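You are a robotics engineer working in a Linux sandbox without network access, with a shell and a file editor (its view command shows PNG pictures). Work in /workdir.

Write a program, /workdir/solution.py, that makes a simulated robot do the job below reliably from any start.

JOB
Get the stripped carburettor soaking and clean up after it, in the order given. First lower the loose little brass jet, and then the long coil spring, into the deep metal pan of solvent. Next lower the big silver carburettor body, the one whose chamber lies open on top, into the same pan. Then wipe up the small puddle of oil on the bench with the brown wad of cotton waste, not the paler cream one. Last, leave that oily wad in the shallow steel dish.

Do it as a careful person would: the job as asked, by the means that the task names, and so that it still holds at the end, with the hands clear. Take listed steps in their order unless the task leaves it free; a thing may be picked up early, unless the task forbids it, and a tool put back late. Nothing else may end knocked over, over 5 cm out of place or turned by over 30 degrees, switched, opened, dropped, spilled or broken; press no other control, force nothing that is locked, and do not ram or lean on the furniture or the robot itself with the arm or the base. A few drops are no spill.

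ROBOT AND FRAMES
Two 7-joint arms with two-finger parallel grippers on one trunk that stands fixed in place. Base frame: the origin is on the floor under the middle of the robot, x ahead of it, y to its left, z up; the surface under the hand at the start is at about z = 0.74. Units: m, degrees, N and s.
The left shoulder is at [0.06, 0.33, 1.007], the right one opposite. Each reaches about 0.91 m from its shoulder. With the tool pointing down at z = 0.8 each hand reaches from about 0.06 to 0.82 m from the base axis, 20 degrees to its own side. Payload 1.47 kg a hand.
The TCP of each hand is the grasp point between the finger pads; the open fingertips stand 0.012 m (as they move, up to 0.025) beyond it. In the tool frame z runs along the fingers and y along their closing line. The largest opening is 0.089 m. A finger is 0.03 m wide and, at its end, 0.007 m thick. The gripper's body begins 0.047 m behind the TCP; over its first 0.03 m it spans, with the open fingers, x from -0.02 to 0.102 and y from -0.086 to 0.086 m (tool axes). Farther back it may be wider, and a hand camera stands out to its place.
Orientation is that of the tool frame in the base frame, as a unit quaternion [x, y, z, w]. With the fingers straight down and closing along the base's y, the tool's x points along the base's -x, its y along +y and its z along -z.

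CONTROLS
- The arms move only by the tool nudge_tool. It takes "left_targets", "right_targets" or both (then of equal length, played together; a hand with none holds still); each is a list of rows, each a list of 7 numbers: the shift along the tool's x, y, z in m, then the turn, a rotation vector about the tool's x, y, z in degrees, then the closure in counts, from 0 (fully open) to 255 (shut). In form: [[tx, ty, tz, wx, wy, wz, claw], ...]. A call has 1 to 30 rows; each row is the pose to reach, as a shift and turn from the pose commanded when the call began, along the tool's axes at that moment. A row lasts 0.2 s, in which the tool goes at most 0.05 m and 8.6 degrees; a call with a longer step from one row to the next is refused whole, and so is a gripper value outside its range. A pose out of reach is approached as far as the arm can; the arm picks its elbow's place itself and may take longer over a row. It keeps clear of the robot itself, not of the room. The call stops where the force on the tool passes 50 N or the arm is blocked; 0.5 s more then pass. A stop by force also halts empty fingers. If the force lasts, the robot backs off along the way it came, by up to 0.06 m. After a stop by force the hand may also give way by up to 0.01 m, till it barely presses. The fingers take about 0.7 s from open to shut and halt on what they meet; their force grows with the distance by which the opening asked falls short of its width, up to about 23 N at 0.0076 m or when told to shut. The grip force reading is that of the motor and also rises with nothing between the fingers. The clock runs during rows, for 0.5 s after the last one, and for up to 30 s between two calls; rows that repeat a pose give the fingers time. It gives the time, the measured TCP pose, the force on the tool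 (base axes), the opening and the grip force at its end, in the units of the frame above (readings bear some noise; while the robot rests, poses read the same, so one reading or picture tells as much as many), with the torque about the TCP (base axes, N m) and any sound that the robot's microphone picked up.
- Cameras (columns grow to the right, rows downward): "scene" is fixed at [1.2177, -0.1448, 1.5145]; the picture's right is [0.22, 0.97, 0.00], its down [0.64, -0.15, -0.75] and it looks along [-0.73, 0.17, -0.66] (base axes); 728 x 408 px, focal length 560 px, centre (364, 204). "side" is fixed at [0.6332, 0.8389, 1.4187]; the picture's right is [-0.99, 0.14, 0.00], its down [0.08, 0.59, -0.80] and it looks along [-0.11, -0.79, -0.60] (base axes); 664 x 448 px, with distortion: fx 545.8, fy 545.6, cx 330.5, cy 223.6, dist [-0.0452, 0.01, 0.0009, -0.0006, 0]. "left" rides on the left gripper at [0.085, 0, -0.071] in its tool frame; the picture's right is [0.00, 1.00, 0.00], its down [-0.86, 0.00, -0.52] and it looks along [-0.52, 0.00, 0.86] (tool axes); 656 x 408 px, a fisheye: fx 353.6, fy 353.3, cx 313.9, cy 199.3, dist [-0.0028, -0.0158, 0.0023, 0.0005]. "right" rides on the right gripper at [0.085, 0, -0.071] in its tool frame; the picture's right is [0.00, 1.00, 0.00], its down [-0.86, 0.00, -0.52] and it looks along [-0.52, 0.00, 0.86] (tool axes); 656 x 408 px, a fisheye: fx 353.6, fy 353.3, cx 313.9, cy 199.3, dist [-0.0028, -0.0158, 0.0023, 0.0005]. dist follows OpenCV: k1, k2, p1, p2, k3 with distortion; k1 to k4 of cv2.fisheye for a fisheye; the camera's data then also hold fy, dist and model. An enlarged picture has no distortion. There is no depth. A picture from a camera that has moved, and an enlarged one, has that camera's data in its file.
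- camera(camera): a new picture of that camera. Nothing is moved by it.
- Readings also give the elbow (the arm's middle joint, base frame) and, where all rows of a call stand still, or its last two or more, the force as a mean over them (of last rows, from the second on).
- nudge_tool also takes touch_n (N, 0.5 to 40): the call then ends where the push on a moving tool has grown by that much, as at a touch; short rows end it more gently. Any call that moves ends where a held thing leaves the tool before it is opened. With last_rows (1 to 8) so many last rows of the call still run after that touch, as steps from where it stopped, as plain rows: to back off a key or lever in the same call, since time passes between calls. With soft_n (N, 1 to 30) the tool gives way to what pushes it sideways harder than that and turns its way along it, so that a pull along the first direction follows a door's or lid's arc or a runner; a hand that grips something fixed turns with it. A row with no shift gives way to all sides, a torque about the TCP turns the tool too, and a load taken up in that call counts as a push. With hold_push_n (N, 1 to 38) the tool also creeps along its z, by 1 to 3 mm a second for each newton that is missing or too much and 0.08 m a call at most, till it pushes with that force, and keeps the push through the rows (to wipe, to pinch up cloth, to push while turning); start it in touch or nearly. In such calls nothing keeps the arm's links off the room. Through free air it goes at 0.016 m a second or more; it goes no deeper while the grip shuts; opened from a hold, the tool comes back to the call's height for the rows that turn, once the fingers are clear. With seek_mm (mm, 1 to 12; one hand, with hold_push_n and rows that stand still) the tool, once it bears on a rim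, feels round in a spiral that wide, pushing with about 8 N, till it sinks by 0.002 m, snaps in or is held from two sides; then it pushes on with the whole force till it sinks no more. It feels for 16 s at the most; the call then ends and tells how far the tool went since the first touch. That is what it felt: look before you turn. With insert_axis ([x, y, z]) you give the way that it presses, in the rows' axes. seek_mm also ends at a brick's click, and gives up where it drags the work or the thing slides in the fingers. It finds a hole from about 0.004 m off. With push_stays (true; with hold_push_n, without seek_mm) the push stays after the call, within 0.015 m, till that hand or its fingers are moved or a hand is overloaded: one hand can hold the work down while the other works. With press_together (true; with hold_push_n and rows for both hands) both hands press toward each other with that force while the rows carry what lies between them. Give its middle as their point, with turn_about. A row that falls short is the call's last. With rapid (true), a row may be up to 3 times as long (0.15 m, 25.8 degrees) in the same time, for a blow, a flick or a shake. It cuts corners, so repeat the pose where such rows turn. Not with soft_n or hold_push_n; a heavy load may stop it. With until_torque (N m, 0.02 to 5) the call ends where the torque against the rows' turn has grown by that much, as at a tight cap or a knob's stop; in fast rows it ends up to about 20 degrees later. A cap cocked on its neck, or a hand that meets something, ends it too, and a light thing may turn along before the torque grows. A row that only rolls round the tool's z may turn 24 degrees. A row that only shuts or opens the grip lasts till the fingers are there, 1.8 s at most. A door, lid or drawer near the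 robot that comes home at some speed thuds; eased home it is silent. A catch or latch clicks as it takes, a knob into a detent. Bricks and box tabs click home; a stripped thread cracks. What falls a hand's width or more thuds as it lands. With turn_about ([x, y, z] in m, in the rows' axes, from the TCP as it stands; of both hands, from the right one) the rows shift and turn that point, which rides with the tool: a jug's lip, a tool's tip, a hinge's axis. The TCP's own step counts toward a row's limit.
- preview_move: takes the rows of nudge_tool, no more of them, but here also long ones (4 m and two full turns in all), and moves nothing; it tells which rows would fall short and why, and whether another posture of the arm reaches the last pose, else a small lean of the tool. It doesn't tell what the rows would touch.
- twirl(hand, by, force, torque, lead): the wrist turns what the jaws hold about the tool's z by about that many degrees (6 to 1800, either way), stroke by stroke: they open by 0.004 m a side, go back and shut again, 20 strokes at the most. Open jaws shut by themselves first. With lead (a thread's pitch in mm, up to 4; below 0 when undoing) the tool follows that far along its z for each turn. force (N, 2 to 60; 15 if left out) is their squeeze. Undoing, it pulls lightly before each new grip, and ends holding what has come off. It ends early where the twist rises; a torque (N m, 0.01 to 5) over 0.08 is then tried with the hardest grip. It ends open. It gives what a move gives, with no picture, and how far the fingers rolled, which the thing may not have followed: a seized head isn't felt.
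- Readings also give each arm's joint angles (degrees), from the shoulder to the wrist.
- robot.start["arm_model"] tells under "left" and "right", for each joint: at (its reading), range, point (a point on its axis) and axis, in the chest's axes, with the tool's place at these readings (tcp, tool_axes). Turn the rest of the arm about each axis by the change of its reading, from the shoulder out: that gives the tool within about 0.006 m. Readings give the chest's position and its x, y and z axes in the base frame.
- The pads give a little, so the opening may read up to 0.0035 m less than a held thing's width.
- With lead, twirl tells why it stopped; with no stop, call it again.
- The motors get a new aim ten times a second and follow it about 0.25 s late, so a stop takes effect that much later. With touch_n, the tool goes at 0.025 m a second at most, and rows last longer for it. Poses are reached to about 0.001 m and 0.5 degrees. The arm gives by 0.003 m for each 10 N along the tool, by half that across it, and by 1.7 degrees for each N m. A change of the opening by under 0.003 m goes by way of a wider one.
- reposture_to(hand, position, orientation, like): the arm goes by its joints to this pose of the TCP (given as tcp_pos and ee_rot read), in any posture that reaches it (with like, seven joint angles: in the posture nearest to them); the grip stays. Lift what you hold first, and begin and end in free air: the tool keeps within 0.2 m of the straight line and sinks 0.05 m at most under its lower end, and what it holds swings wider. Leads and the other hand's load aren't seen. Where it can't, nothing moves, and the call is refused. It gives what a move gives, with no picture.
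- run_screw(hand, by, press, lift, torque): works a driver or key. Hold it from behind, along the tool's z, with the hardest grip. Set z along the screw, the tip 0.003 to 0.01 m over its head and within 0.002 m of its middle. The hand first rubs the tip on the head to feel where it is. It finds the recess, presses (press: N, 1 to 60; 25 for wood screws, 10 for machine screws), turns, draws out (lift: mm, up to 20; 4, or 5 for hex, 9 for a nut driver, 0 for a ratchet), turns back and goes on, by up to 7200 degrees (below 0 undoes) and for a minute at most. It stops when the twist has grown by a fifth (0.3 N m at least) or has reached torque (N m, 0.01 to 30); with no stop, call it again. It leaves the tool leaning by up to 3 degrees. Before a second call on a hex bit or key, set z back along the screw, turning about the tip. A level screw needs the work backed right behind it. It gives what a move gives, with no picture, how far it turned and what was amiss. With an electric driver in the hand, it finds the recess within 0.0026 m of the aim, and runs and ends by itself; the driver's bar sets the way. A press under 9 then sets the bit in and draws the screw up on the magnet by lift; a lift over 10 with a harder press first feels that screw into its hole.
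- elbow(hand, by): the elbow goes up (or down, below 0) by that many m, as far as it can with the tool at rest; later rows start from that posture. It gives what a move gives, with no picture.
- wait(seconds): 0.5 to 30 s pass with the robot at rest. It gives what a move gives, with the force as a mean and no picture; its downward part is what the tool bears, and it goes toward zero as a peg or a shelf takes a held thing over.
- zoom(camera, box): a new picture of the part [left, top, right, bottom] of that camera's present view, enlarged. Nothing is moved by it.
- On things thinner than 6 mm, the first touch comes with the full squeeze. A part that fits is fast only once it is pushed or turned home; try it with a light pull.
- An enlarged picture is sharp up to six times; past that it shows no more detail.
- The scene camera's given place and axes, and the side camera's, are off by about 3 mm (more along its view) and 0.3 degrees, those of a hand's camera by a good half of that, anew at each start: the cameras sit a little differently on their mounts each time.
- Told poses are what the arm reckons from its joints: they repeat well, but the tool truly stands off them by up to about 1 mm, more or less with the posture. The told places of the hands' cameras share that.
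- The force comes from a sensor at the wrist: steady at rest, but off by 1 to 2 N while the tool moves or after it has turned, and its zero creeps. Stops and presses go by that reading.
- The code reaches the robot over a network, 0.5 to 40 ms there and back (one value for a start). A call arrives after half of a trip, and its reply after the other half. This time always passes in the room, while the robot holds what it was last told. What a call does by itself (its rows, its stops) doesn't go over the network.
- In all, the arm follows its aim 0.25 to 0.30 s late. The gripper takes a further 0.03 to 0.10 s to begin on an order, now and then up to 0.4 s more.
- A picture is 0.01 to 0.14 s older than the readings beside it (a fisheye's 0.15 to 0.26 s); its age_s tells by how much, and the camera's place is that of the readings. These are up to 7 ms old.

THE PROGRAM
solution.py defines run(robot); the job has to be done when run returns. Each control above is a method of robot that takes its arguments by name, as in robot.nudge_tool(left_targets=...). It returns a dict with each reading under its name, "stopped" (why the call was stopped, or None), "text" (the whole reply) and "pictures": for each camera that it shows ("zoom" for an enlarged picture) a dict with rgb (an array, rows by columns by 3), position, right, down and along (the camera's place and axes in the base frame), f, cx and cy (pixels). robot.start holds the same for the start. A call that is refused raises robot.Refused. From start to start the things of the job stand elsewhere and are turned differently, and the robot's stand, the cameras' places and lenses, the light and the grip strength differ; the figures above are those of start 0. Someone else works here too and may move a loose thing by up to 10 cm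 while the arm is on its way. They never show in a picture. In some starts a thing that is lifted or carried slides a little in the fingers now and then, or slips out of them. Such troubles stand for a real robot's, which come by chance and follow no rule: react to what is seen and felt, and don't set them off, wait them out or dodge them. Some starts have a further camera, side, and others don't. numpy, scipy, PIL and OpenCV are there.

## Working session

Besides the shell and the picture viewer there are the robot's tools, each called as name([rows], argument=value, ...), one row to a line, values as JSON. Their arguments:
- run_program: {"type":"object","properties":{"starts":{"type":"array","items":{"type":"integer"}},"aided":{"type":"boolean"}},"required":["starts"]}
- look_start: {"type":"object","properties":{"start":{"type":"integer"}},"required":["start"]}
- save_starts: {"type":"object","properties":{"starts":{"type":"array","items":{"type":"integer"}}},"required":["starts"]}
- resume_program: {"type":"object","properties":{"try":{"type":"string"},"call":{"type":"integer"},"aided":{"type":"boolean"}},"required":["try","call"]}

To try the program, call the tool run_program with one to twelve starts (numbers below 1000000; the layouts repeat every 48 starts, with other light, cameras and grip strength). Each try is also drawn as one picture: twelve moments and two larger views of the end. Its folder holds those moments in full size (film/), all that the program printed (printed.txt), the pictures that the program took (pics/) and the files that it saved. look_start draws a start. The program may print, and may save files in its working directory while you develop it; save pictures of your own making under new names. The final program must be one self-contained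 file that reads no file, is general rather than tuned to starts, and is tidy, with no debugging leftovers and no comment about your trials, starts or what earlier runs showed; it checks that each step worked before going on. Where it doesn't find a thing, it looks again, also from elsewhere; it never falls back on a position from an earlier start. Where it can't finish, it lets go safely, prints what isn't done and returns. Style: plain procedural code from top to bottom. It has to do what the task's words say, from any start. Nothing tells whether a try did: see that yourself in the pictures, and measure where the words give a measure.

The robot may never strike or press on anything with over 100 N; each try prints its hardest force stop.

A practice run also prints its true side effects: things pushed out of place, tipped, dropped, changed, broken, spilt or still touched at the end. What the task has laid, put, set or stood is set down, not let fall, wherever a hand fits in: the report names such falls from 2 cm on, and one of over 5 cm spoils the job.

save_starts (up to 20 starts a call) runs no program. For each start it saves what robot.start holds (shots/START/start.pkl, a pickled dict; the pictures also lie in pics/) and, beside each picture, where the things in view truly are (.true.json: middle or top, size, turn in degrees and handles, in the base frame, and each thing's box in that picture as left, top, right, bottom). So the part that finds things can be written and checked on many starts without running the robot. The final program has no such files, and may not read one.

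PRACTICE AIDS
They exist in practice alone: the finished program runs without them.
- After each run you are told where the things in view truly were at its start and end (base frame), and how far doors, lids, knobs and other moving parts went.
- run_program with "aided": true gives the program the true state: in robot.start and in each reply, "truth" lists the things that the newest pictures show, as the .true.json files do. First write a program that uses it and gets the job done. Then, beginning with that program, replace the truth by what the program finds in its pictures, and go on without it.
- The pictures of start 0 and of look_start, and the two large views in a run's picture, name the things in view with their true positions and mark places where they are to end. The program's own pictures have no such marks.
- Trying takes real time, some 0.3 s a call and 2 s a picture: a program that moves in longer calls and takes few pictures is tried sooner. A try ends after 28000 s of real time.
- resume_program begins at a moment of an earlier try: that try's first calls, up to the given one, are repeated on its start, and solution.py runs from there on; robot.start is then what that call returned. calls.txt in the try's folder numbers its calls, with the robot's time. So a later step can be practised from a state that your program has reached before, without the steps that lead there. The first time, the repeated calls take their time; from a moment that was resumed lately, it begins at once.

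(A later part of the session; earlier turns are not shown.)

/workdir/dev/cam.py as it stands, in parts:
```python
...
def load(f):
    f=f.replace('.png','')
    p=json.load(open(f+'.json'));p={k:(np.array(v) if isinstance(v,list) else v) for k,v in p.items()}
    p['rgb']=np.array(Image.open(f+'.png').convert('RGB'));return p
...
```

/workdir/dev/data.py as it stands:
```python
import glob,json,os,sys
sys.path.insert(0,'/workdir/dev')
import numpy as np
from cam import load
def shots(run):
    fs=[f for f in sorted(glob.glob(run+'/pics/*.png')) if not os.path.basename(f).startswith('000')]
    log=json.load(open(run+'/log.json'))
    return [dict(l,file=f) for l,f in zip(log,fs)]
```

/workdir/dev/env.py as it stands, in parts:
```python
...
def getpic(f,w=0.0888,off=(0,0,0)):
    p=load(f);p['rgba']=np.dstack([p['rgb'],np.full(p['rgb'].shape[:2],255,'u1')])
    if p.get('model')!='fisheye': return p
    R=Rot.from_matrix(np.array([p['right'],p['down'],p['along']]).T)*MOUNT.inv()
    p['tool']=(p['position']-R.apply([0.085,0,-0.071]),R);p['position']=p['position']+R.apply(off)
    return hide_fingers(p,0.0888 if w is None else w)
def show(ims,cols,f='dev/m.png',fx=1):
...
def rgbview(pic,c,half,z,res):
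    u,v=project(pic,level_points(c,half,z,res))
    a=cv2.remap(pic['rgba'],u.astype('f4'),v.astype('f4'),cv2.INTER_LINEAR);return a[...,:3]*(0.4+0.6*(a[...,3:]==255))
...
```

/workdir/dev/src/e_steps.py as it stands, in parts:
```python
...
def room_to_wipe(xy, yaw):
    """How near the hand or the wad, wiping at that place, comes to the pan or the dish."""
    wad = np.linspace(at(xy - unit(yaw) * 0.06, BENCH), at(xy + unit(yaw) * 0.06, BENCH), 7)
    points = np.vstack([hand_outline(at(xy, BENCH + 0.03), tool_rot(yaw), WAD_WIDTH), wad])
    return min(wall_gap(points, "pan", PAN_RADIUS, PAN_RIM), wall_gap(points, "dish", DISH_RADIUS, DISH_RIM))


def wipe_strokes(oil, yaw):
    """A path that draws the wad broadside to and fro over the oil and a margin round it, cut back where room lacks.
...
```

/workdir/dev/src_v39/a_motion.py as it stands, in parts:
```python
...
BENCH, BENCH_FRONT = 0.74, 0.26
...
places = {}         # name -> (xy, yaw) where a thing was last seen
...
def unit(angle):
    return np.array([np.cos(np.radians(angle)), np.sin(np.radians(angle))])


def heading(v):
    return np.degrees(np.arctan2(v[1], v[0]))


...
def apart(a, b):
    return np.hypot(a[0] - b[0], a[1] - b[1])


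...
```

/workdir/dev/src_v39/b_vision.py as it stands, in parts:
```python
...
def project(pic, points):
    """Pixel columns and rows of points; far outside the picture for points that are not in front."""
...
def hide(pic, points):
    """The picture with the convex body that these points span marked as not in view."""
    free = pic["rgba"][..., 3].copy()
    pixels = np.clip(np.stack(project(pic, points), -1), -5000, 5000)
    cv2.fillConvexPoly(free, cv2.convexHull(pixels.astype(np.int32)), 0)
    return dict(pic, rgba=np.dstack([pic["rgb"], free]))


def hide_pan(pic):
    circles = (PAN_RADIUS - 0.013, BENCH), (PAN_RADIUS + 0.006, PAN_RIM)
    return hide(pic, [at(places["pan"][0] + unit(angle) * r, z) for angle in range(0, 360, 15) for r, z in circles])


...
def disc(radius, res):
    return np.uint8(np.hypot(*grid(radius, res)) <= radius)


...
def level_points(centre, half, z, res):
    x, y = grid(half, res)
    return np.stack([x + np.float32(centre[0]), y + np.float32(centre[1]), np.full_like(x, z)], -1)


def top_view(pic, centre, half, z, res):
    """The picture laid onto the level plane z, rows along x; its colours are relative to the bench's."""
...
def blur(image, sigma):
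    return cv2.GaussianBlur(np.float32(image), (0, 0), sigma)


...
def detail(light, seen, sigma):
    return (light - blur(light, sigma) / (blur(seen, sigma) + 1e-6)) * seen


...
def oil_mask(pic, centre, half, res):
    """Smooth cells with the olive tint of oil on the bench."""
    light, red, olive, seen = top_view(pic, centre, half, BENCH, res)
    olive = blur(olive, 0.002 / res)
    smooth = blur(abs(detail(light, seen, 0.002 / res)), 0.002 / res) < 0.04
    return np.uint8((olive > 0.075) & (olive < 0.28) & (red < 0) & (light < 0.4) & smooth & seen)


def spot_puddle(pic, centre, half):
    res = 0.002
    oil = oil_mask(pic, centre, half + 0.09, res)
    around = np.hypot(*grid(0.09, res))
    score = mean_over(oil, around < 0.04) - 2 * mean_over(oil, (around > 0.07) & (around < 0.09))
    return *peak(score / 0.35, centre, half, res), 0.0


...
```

View /workdir/dev/m.png

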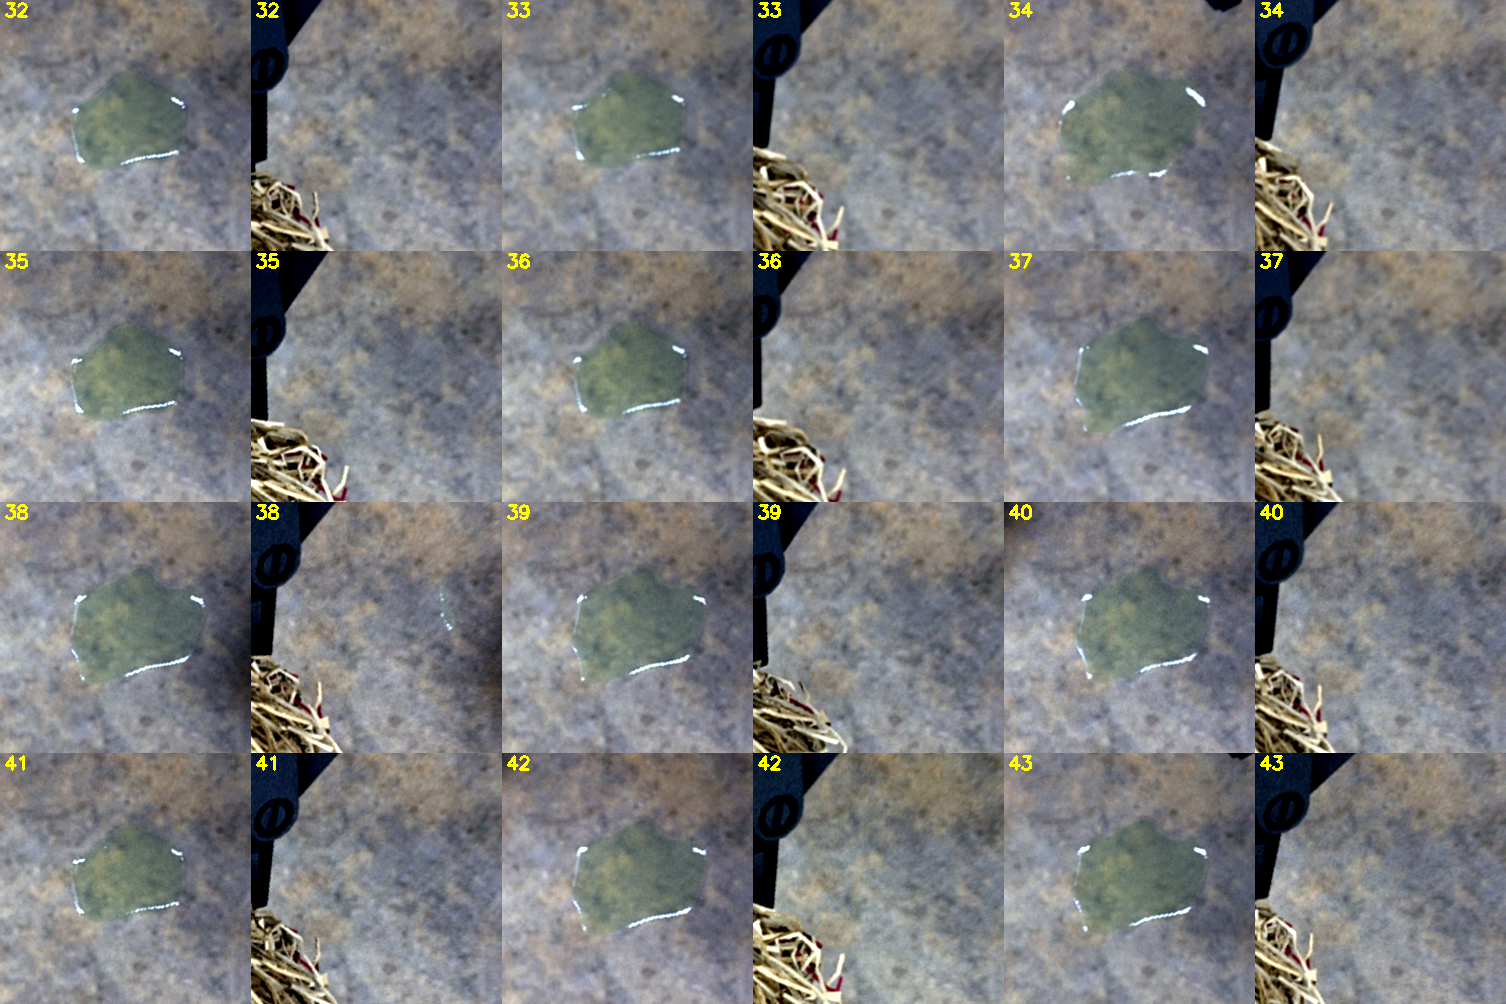

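View /workdir/dev/m_pan.png

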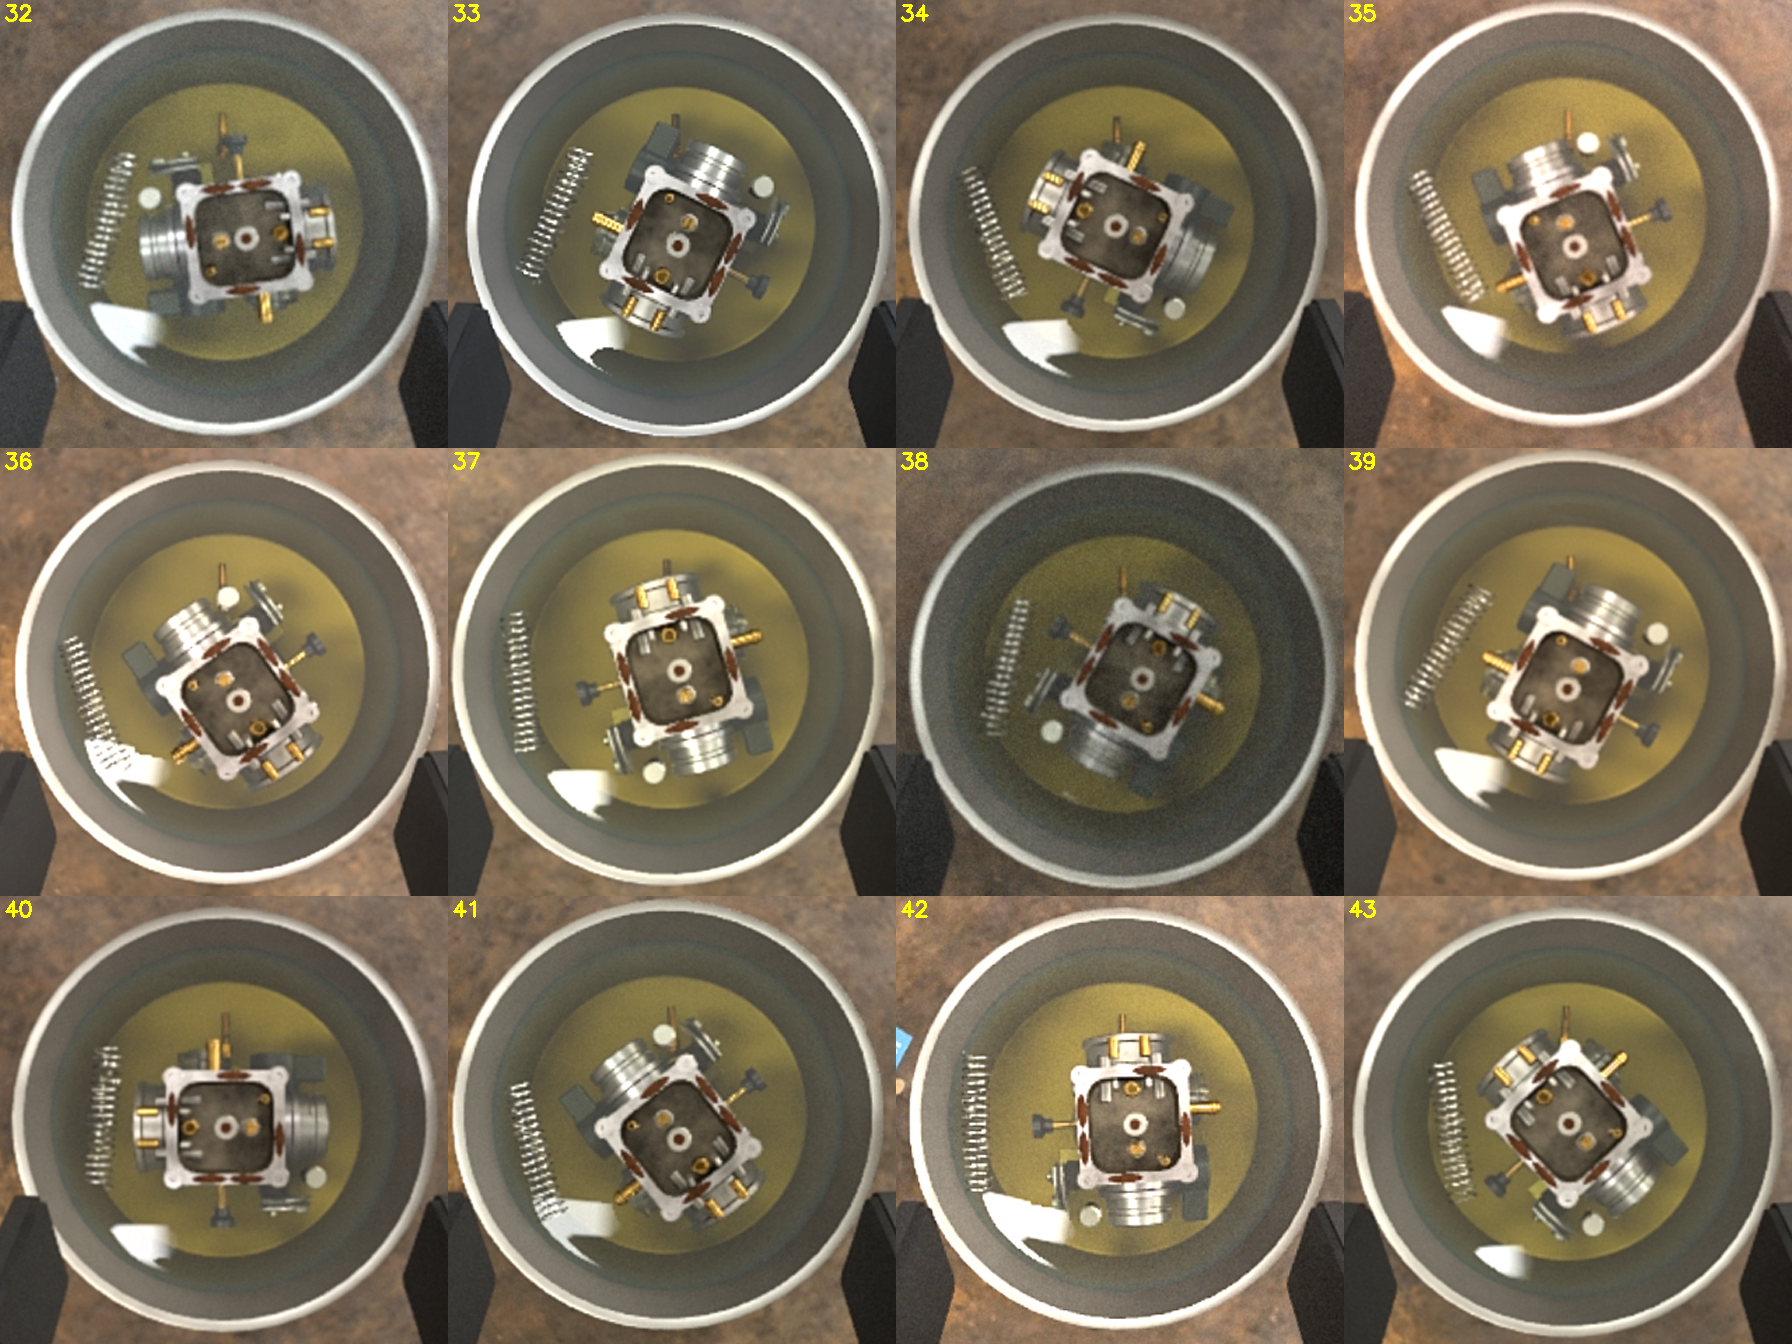

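```bash
cd /workdir && cat > dev/t_sliver.py <<'EOF'
exec(open('/workdir/dev/env.py').read())
places['pan']=(np.array([0.521,0.174]),0);places['dish']=(np.array([0.345,-0.373]),0)
pre=getpic('runs/042_start38/pics/140_right.png');post=getpic('runs/042_start38/pics/187_right.png');p2=getpic('runs/042_start38/pics/189_right.png')
c=np.array([0.477,-0.037]);res=0.001
m=oil_mask(hide_pan(pre),c,0.085,res);m=cv2.morphologyEx(m&disc(0.085,res),cv2.MORPH_OPEN,disc(0.003,res))
oil=c+(np.argwhere(m)-len(m)//2)*res
print(len(oil),oil.min(0),oil.max(0))
out=heading(c-np.array([0.06,-0.33]))
for d in (0,30,-30,60,-60,90):
    cut,cs,_=wipe_strokes(oil,out+d);print(d,round(out+d),round(cut,3),np.round(cs-c,3).tolist())
m2=oil_mask(hide_pan(post),c,0.085,res)
def view(p):
    u,v=project(p,level_points(c,0.085,BENCH,0.001/3))
    a=cv2.remap(p['rgb'],u.astype('f4'),v.astype('f4'),cv2.INTER_CUBIC).astype('f4')
    mm=np.median(a.reshape(-1,3),0)
    return np.clip(128+(a/mm*128-128)*2.0,0,255).astype('u1').copy()
up=lambda m:cv2.resize(np.float32(m),None,fx=3,fy=3,interpolation=cv2.INTER_NEAREST)
light,red,olive,seen=top_view(post,c,0.085,BENCH,res)
show([view(pre),view(post),up(m*255),up(m2*255),up(128+blur(olive,1.5)*1000),up(128+light*300)],3)
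EOF
python3 dev/t_sliver.py
```

```text
5781 [ 0.434 -0.079] [0.521 0.019]
0 35 0.258 [[0.0, -0.086], [-0.054, 0.023], [-0.025, 0.021], [0.021, -0.072], [0.041, -0.057], [-0.014, 0.022], [-0.006, 0.023], [0.062, -0.043], [0.082, -0.028], [-0.001, 0.023]]
30 65 0.297 [[0.045, -0.076], [-0.083, -0.017], [-0.074, 0.003], [0.054, -0.056], [0.064, -0.036], [-0.019, 0.009], [-0.016, 0.015], [0.073, -0.016], [0.082, 0.004], [-0.011, 0.018], [-0.008, 0.021], [0.018, 0.007]]
-30 5 0.237 [[-0.047, -0.069], [-0.052, 0.065], [-0.024, 0.049], [-0.026, -0.067], [-0.005, -0.066], [-0.009, 0.04], [0.001, 0.035], [0.016, -0.064], [0.037, -0.062], [0.009, 0.033], [0.016, 0.031], [0.058, -0.06]]
60 95 0.294 [[0.069, -0.047], [-0.06, -0.058], [-0.062, -0.035], [0.067, -0.023], [0.02, 0.003], [-0.064, -0.011], [-0.066, 0.013], [0.017, 0.009], [0.015, 0.014], [-0.068, 0.037], [-0.015, 0.015], [0.012, 0.017]]
-60 -25 0.207 [[-0.077, -0.033], [-0.007, 0.034], [0.0, 0.034], [-0.056, -0.043], [-0.035, -0.053], [0.01, 0.033], [0.021, 0.031], [-0.014, -0.062], [0.008, -0.072], [0.04, 0.032], [0.086, 0.04], [0.029, -0.082]]
90 125 0.186 [[0.085, -0.012], [-0.016, -0.083], [-0.031, -0.063], [0.05, 0.007], [0.03, 0.016], [-0.045, -0.043], [-0.059, -0.023], [0.018, 0.023], [0.011, 0.028], [-0.073, -0.002], [-0.087, 0.018], [0.005, 0.036]]
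```

View /workdir/dev/m.png

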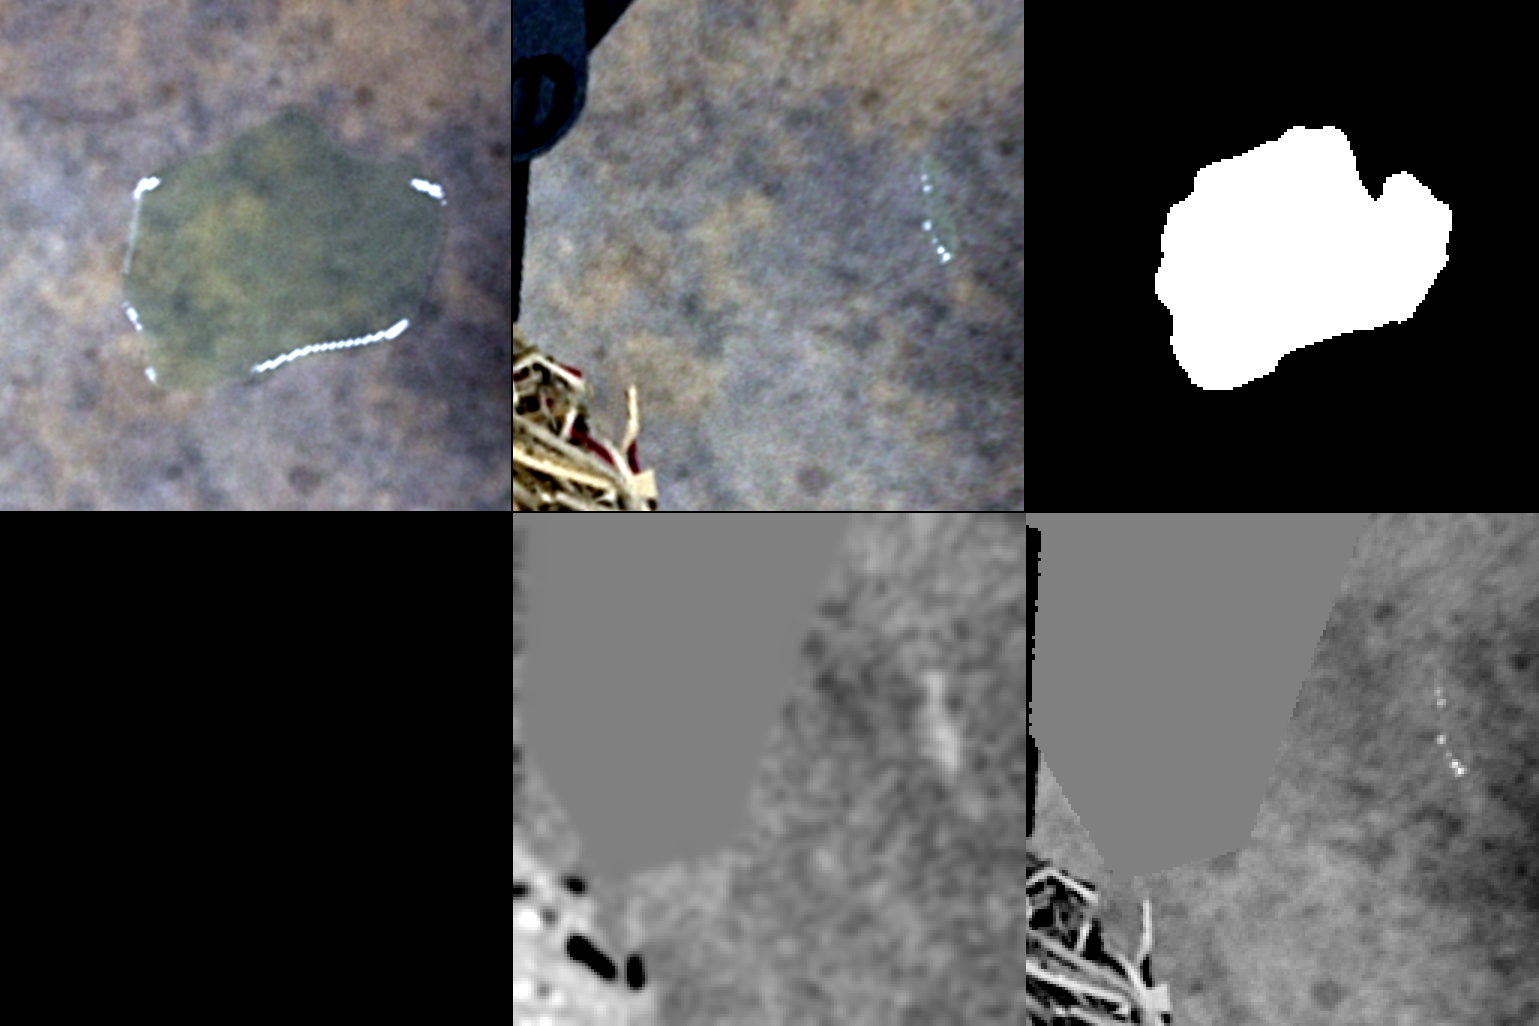

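```bash
cd /workdir && cat > dev/t_sliver2.py <<'EOF'
exec(open('/workdir/dev/env.py').read())
import pickle
def held(f):
    p=getpic(f,0.035);pos,rot=p['tool']
    return hide(p,pos+rot.apply(list(itertools.product((-0.07,0.07),(-0.035,0.035),(0,0.03)))))
cases=[]
for d in sorted(glob.glob('runs/041_start*')+glob.glob('runs/042_start*')+glob.glob('runs/036_start*')):
    fs=[f for f in sorted(glob.glob(d+'/pics/*.png')) if not os.path.basename(f).startswith('000')]
    lastleft=max(i for i,f in enumerate(fs) if 'left' in f)
    tail=fs[lastleft+1:]
    if len(tail)!=8: print('skip',d,len(tail));continue
    c=spot_puddle(getpic(tail[0]),getpic(tail[0])['position'],0.15)[1]
    cases.append((d,c,getpic(tail[1]),held(tail[4])))
pickle.dump(cases,open('dev/wipe_cases.pkl','wb'))
ims=[];res=0.001
for d,c,pre,post in cases:
    m=cv2.morphologyEx(oil_mask(pre,c,0.085,res)&disc(0.085,res),cv2.MORPH_OPEN,disc(0.003,res))
    _,_,o0,s0=top_view(pre,c,0.085,BENCH,res);_,_,o1,s1=top_view(post,c,0.085,BENCH,res)
    diff=blur(o0-o1,1.5)
    print(d,m.sum(),'unseen',(m&~s1).sum(),'median diff',round(float(np.median(diff[m>0])),3))
    a=np.dstack([np.clip(60+diff*1300,0,255)]*3)*(0.3+0.7*s1[...,None])
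    e=cv2.morphologyEx(m,cv2.MORPH_GRADIENT,np.ones((2,2)))>0
    a[e]=(255,0,0);a=a.astype('u1').copy()
    cv2.putText(a,d[5:].replace('start',''),(2,14),cv2.FONT_HERSHEY_SIMPLEX,0.45,(255,255,0),1)
    ims.append(a)
show(ims,9,fx=1.2)
EOF
python3 dev/t_sliver2.py
```

```text
runs/036_start13 4544 unseen 0 median diff 0.12
runs/036_start16 4321 unseen 0 median diff 0.109
runs/036_start4 5930 unseen 0 median diff 0.103
runs/036_start6 4179 unseen 0 median diff 0.113
runs/036_start65 4381 unseen 0 median diff 0.117
runs/036_start66 4319 unseen 0 median diff 0.114
runs/036_start67 4344 unseen 0 median diff 0.117
runs/036_start96 4367 unseen 0 median diff 0.116
runs/036_start97 4333 unseen 0 median diff 0.11
runs/036_start99 5900 unseen 0 median diff 0.1
runs/041_start20 4284 unseen 0 median diff 0.117
runs/041_start21 5833 unseen 0 median diff 0.101
runs/041_start22 4342 unseen 0 median diff 0.117
runs/041_start23 4381 unseen 0 median diff 0.115
runs/041_start24 4318 unseen 0 median diff 0.118
runs/041_start25 4307 unseen 0 median diff 0.115
runs/041_start26 4297 unseen 0 median diff 0.112
runs/041_start27 4368 unseen 0 median diff 0.118
runs/041_start28 4331 unseen 0 median diff 0.114
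runs/041_start29 4374 unseen 0 median diff 0.112
runs/041_start30 4214 unseen 0 median diff 0.113
runs/041_start31 6141 unseen 0 median diff 0.107
runs/042_start32 4324 unseen 0 median diff 0.109
runs/042_start33 4336 unseen 0 median diff 0.114
runs/042_start34 6676 unseen 0 median diff 0.099
runs/042_start35 4211 unseen 0 median diff 0.115
runs/042_start36 4244 unseen 0 median diff 0.11
runs/042_start37 5738 unseen 0 median diff 0.099
runs/042_start38 5713 unseen 0 median diff 0.1
runs/042_start39 5664 unseen 0 median diff 0.096
runs/042_start40 5749 unseen 0 median diff 0.103
runs/042_start41 4255 unseen 0 median diff 0.112
runs/042_start42 5917 unseen 0 median diff 0.103
runs/042_start43 5909 unseen 0 median diff 0.106
```

View /workdir/dev/m.png

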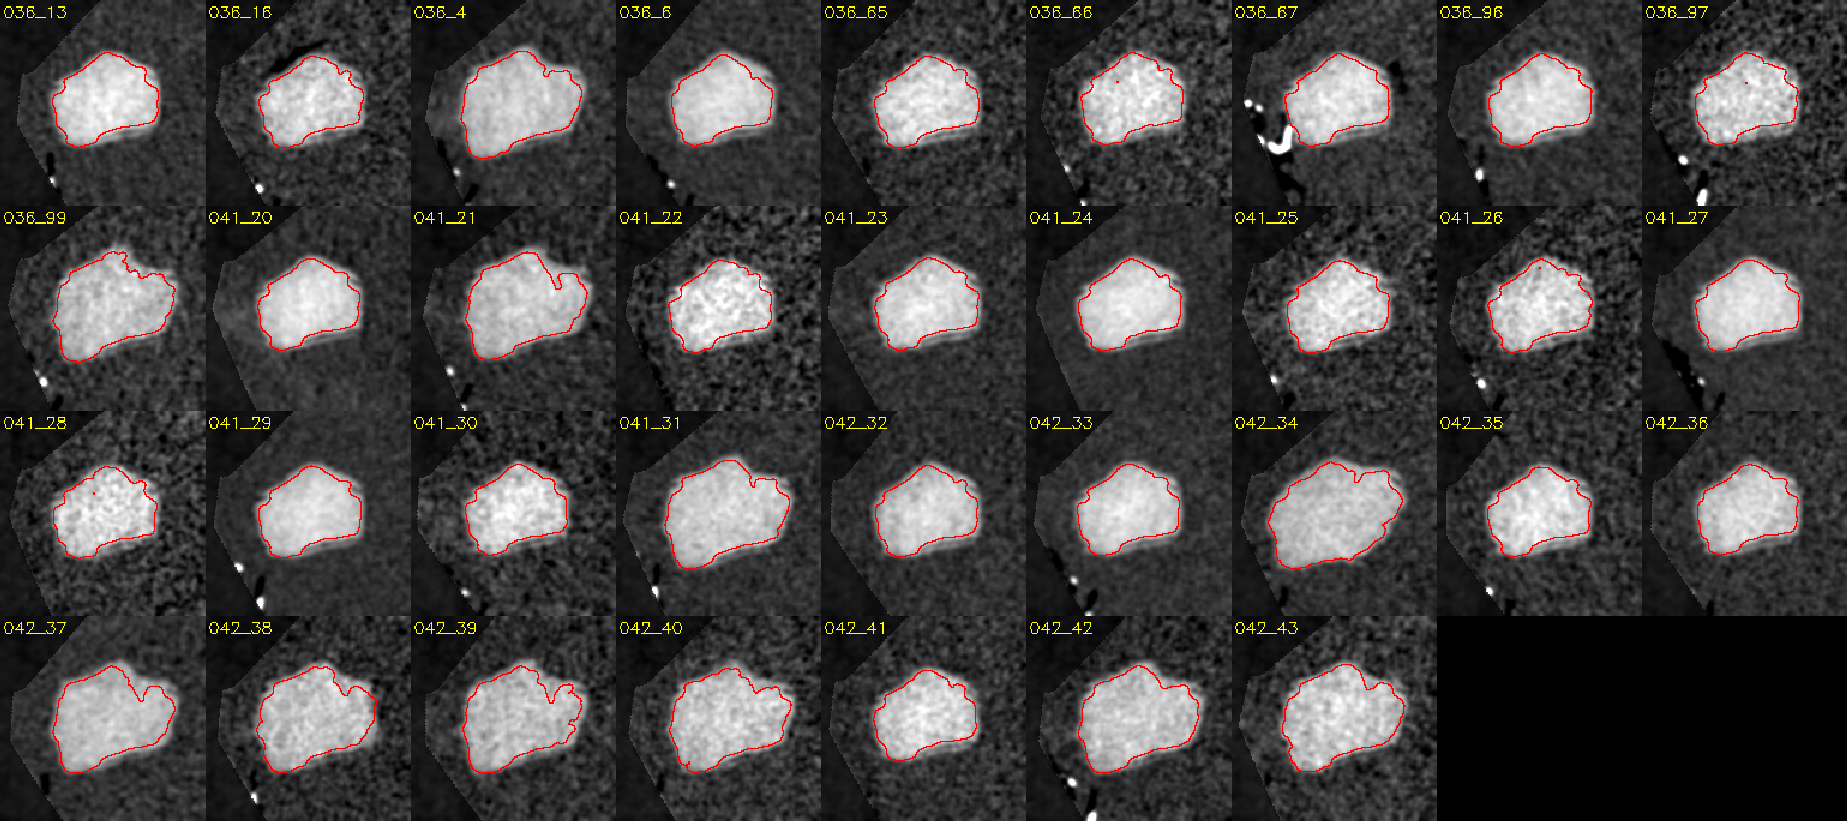

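```bash
cd /workdir && cat > dev/t_sliver3.py <<'EOF'
exec(open('/workdir/dev/env.py').read())
import pickle
cases=pickle.load(open('dev/wipe_cases.pkl','rb'))
ims=[];res=0.001
for d,c,pre,post in cases:
    light,red,olive,seen=top_view(post,c,0.1,BENCH,res)
    inner=cv2.erode(np.uint8(seen),disc(0.012,res))&disc(0.1,res)
    t=olive-0.0*red
    ridge=blur(detail(t,seen,8),2.2)*inner
    green=blur(detail(olive-1.0*red,seen,8),2.2)*inner
    gl=detail(light,seen,2)*inner
    f=lambda a:(round(float(a.max()),3),(np.array(np.unravel_index(a.argmax(),a.shape))-100).tolist())
    print(d[5:],f(ridge),f(green),f(gl))
    if d.split('/')[1] in('036_start16','036_start67','042_start38','042_start32','041_start28','041_start27'):
        ims+=[rgbview(post,c,0.1,BENCH,res)*2,128+ridge*3000,128+green*2000,128+gl*400]
show(ims,8,fx=1.1)
EOF
python3 dev/t_sliver3.py
```

```text
036_start13 (0.024, [60, 55]) (0.034, [-43, 90]) (0.168, [43, -43])
036_start16 (0.056, [-31, -25]) (0.089, [-42, -6]) (0.335, [-39, -5])
036_start4 (0.035, [72, -33]) (0.034, [19, 52]) (0.235, [69, -32])
036_start6 (0.033, [79, -23]) (0.028, [-40, 89]) (0.254, [77, -23])
036_start65 (0.031, [4, -19]) (0.045, [5, 55]) (0.075, [17, -12])
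036_start66 (0.038, [-40, 88]) (0.065, [-40, 88]) (0.213, [66, -35])
036_start67 (0.121, [30, -46]) (0.184, [30, -47]) (0.315, [-13, 58])
036_start96 (0.035, [46, -48]) (0.038, [-36, 66]) (0.179, [45, -48])
036_start97 (0.051, [67, -35]) (0.063, [79, -27]) (0.276, [60, -33])
036_start99 (0.03, [-13, -3]) (0.036, [59, -41]) (0.095, [74, -34])
041_start20 (0.024, [25, 12]) (0.03, [14, 50]) (0.063, [-1, 78])
041_start21 (0.028, [13, 69]) (0.034, [-38, 91]) (0.17, [66, -37])
041_start22 (0.038, [-62, 76]) (0.048, [10, 75]) (0.094, [14, -26])
041_start23 (0.028, [7, 62]) (0.035, [-42, 90]) (0.066, [-64, 6])
041_start24 (0.027, [-19, -7]) (0.041, [-43, 87]) (0.055, [-1, 81])
041_start25 (0.04, [-66, 16]) (0.052, [-66, 15]) (0.074, [2, -44])
041_start26 (0.035, [-42, 43]) (0.056, [-39, 86]) (0.304, [75, -32])
041_start27 (0.05, [83, -23]) (0.06, [97, -17]) (0.256, [72, -19])
041_start28 (0.034, [-61, 75]) (0.049, [-15, -34]) (0.086, [58, 74])
041_start29 (0.029, [57, -39]) (0.037, [-40, 87]) (0.176, [54, -39])
041_start30 (0.031, [3, -21]) (0.043, [-24, 90]) (0.103, [74, -23])
041_start31 (0.023, [-12, -2]) (0.039, [27, -18]) (0.216, [43, -51])
042_start32 (0.031, [-14, -6]) (0.033, [17, 53]) (0.073, [18, 15])
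042_start33 (0.041, [71, -30]) (0.04, [83, -24]) (0.167, [69, -30])
042_start34 (0.03, [-19, -11]) (0.031, [43, 66]) (0.149, [63, -39])
042_start35 (0.029, [-10, -24]) (0.05, [60, -32]) (0.122, [72, -23])
042_start36 (0.026, [27, 13]) (0.041, [-43, 87]) (0.054, [-36, 70])
042_start37 (0.024, [39, -15]) (0.029, [-38, 92]) (0.06, [31, -43])
042_start38 (0.053, [-11, 58]) (0.085, [-4, 59]) (0.376, [-2, 57])
042_start39 (0.028, [-1, -49]) (0.036, [-33, 83]) (0.073, [-59, 8])
042_start40 (0.031, [-30, 69]) (0.053, [-31, 69]) (0.069, [59, 79])
042_start41 (0.041, [-18, -6]) (0.042, [-39, 85]) (0.081, [-58, 36])
042_start42 (0.051, [71, -31]) (0.053, [71, -31]) (0.236, [62, -29])
042_start43 (0.03, [-12, -4]) (0.043, [-41, 89]) (0.064, [-40, 11])
```

View /workdir/dev/m.png

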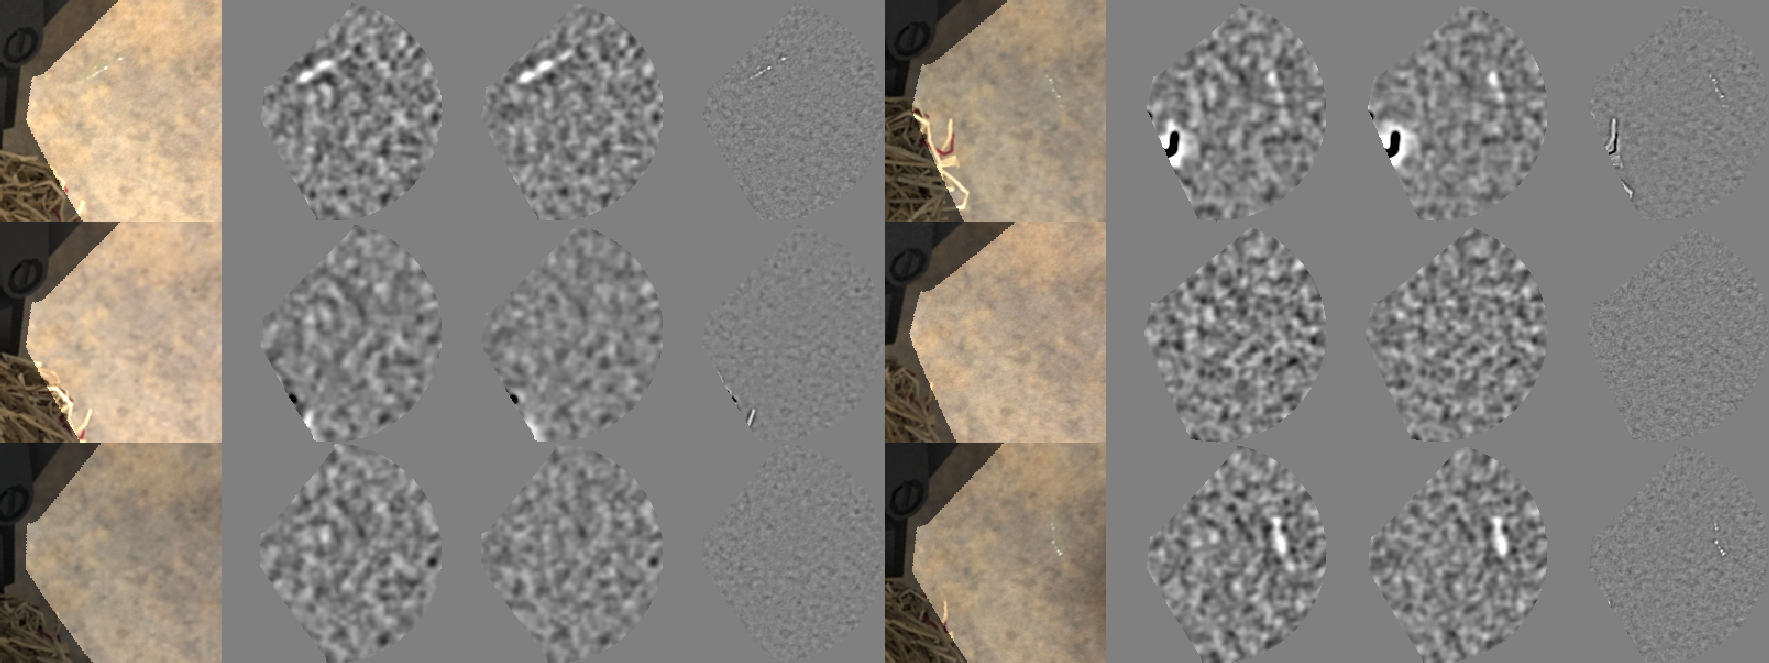

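```bash
cd /workdir && cat > dev/t_sliver4.py <<'EOF'
exec(open('/workdir/dev/env.py').read())
import pickle
cases=pickle.load(open('dev/wipe_cases.pkl','rb'))
res=0.001
for d,c,pre,post in cases:
    light,red,olive,seen=top_view(post,c,0.085,BENCH,res)
    dl=detail(light,seen,2);white=-(olive+1.6*red)
    rough=blur(abs(dl),4)
    out=[]
    for th in (0.15,0.2):
        g=(dl>th)&(disc(0.085,res)>0)
        out.append((int(g.sum()),int((g&(white>0.05)).sum()),int((g&(white>0.1)).sum()),int((g&(red<-0.04)).sum()),int((g&(white>0.08)&(red<-0.04)).sum())))
    g=(dl>0.2)&(disc(0.085,res)>0)
    print(d[5:],out, ('white %.2f..%.2f red %.2f..%.2f light %.2f'%(white[g].min(),white[g].max(),red[g].min(),red[g].max(),light[g].max())) if g.any() else '')
EOF
python3 dev/t_sliver4.py
cat > dev/t_sliver5.py <<'EOF'
exec(open('/workdir/dev/env.py').read())
places['pan']=(np.array([0.521,0.174]),0);places['dish']=(np.array([0.345,-0.373]),0)
pre=getpic('runs/042_start38/pics/140_right.png')
c=np.array([0.477,-0.037]);res=0.001
m=oil_mask(hide_pan(pre),c,0.085,res);m=cv2.morphologyEx(m&disc(0.085,res),cv2.MORPH_OPEN,disc(0.003,res))
oil=c+(np.argwhere(m)-len(m)//2)*res
out=heading(c-np.array([0.06,-0.33]))
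def strokes(oil,yaw,room):
    axes, middle, cut = np.array([unit(yaw), unit(yaw + 90)]), oil.mean(0), 0
    low, high = (oil @ axes.T).min(0) - 0.022, (oil @ axes.T).max(0) + 0.022
    lines = np.linspace(low[0] + 0.012, high[0] - 0.012, 1 + int((high[0] - low[0]) / 0.025))
    ends = (low[1], high[1])
    corners = np.array([(line, end) for index, line in enumerate(lines) for end in ends[::1 - 2 * (index % 2)]]) @ axes
    for corner in corners:
        while room_to_wipe(corner, yaw) < room and apart(corner, middle) > 0.02:
            corner += unit(heading(middle - corner)) * 0.003
            cut += 0.003
    return cut,corners
for room in (0.02,0.01):
  for d in (0,30,-30,60,-60,90,-90):
    cut,cs=strokes(oil,out+d,room)
    path=np.linspace(cs[:-1],cs[1:],20).reshape(-1,2)
    far=spatial.distance.cdist(oil,path).min(1).max()
    print(room,d,round(out+d),'cut',round(cut,3),'far',round(far,3),'min room on path',round(min(room_to_wipe(p,out+d) for p in path),3))
EOF
python3 dev/t_sliver5.py
```

```text
036_start13 [(35, 0, 0, 0, 0), (19, 0, 0, 0, 0)] white -0.14..-0.08 red -0.00..0.04 light 0.45
036_start16 [(28, 13, 6, 13, 12), (12, 9, 5, 9, 8)] white -0.08..0.13 red -0.10..0.04 light 0.42
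036_start4 [(38, 0, 0, 0, 0), (10, 0, 0, 0, 0)] white -0.11..-0.06 red -0.01..0.02 light 0.47
036_start6 [(33, 0, 0, 0, 0), (15, 0, 0, 0, 0)] white -0.07..-0.02 red -0.01..0.01 light 0.46
036_start65 [(11, 0, 0, 0, 0), (4, 0, 0, 0, 0)] white -0.10..-0.08 red 0.02..0.03 light 0.34
036_start66 [(12, 0, 0, 0, 0), (4, 0, 0, 0, 0)] white -0.10..-0.07 red -0.01..0.09 light 0.40
036_start67 [(268, 7, 2, 7, 7), (133, 3, 1, 3, 3)] white -0.16..0.10 red -0.08..0.12 light 0.52
036_start96 [(37, 0, 0, 0, 0), (9, 0, 0, 0, 0)] white -0.10..-0.06 red -0.00..0.05 light 0.43
036_start97 [(92, 0, 0, 0, 0), (55, 0, 0, 0, 0)] white -0.10..-0.03 red -0.02..0.10 light 0.51
036_start99 [(23, 0, 0, 0, 0), (11, 0, 0, 0, 0)] white -0.10..-0.04 red -0.00..0.10 light 0.42
041_start20 [(1, 0, 0, 0, 0), (1, 0, 0, 0, 0)] white -0.07..-0.07 red 0.01..0.01 light 0.21
041_start21 [(28, 0, 0, 0, 0), (12, 0, 0, 0, 0)] white -0.09..-0.06 red -0.01..0.05 light 0.52
041_start22 [(27, 0, 0, 0, 0), (10, 0, 0, 0, 0)] white -0.08..-0.02 red -0.01..0.02 light 0.39
041_start23 [(0, 0, 0, 0, 0), (0, 0, 0, 0, 0)] 
041_start24 [(0, 0, 0, 0, 0), (0, 0, 0, 0, 0)] 
041_start25 [(10, 0, 0, 0, 0), (5, 0, 0, 0, 0)] white -0.12..-0.04 red -0.01..0.11 light 0.35
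041_start26 [(51, 0, 0, 0, 0), (33, 0, 0, 0, 0)] white -0.12..0.01 red -0.01..0.08 light 0.54
041_start27 [(141, 0, 0, 0, 0), (89, 0, 0, 0, 0)] white -0.12..-0.04 red -0.02..0.04 light 0.52
041_start28 [(2, 0, 0, 0, 0), (0, 0, 0, 0, 0)] 
041_start29 [(19, 0, 0, 0, 0), (7, 0, 0, 0, 0)] white -0.11..-0.06 red -0.00..0.15 light 0.39
041_start30 [(12, 0, 0, 0, 0), (5, 0, 0, 0, 0)] white -0.09..-0.02 red -0.00..0.08 light 0.39
041_start31 [(26, 0, 0, 0, 0), (11, 0, 0, 0, 0)] white -0.11..-0.05 red -0.00..0.03 light 0.38
042_start32 [(2, 0, 0, 0, 0), (0, 0, 0, 0, 0)] 
042_start33 [(36, 0, 0, 0, 0), (7, 0, 0, 0, 0)] white -0.11..-0.04 red -0.00..0.02 light 0.48
042_start34 [(15, 0, 0, 0, 0), (3, 0, 0, 0, 0)] white -0.08..-0.06 red 0.01..0.03 light 0.44
042_start35 [(30, 0, 0, 2, 0), (14, 0, 0, 2, 0)] white -0.08..0.02 red -0.04..0.08 light 0.50
042_start36 [(1, 0, 0, 0, 0), (0, 0, 0, 0, 0)] 
042_start37 [(8, 0, 0, 0, 0), (0, 0, 0, 0, 0)] 
042_start38 [(43, 14, 6, 14, 14), (16, 8, 6, 8, 8)] white -0.11..0.12 red -0.10..0.05 light 0.47
042_start39 [(0, 0, 0, 0, 0), (0, 0, 0, 0, 0)] 
042_start40 [(9, 0, 0, 0, 0), (4, 0, 0, 0, 0)] white -0.10..-0.07 red 0.02..0.03 light 0.32
042_start41 [(5, 0, 0, 0, 0), (0, 0, 0, 0, 0)] 
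042_start42 [(83, 0, 0, 0, 0), (44, 0, 0, 0, 0)] white -0.10..-0.03 red -0.02..0.03 light 0.50
042_start43 [(12, 0, 0, 0, 0), (6, 0, 0, 0, 0)] white -0.10..-0.07 red 0.01..0.03 light 0.36
0.02 0 35 cut 0.258 far 0.034 min room on path 0.02
0.02 30 65 cut 0.297 far 0.036 min room on path 0.001
0.02 -30 5 cut 0.237 far 0.018 min room on path 0.019
0.02 60 95 cut 0.294 far 0.036 min room on path 0.001
0.02 -60 -25 cut 0.207 far 0.024 min room on path 0.02
0.02 90 125 cut 0.186 far 0.024 min room on path 0.02
0.02 -90 -55 cut 0.096 far 0.021 min room on path 0.021
0.01 0 35 cut 0.171 far 0.024 min room on path 0.01
0.01 30 65 cut 0.174 far 0.036 min room on path 0.0
0.01 -30 5 cut 0.171 far 0.013 min room on path 0.011
0.01 60 95 cut 0.108 far 0.027 min room on path 0.0
0.01 -60 -25 cut 0.141 far 0.013 min room on path 0.01
0.01 90 125 cut 0.117 far 0.015 min room on path 0.011
0.01 -90 -55 cut 0.06 far 0.013 min room on path 0.011
```

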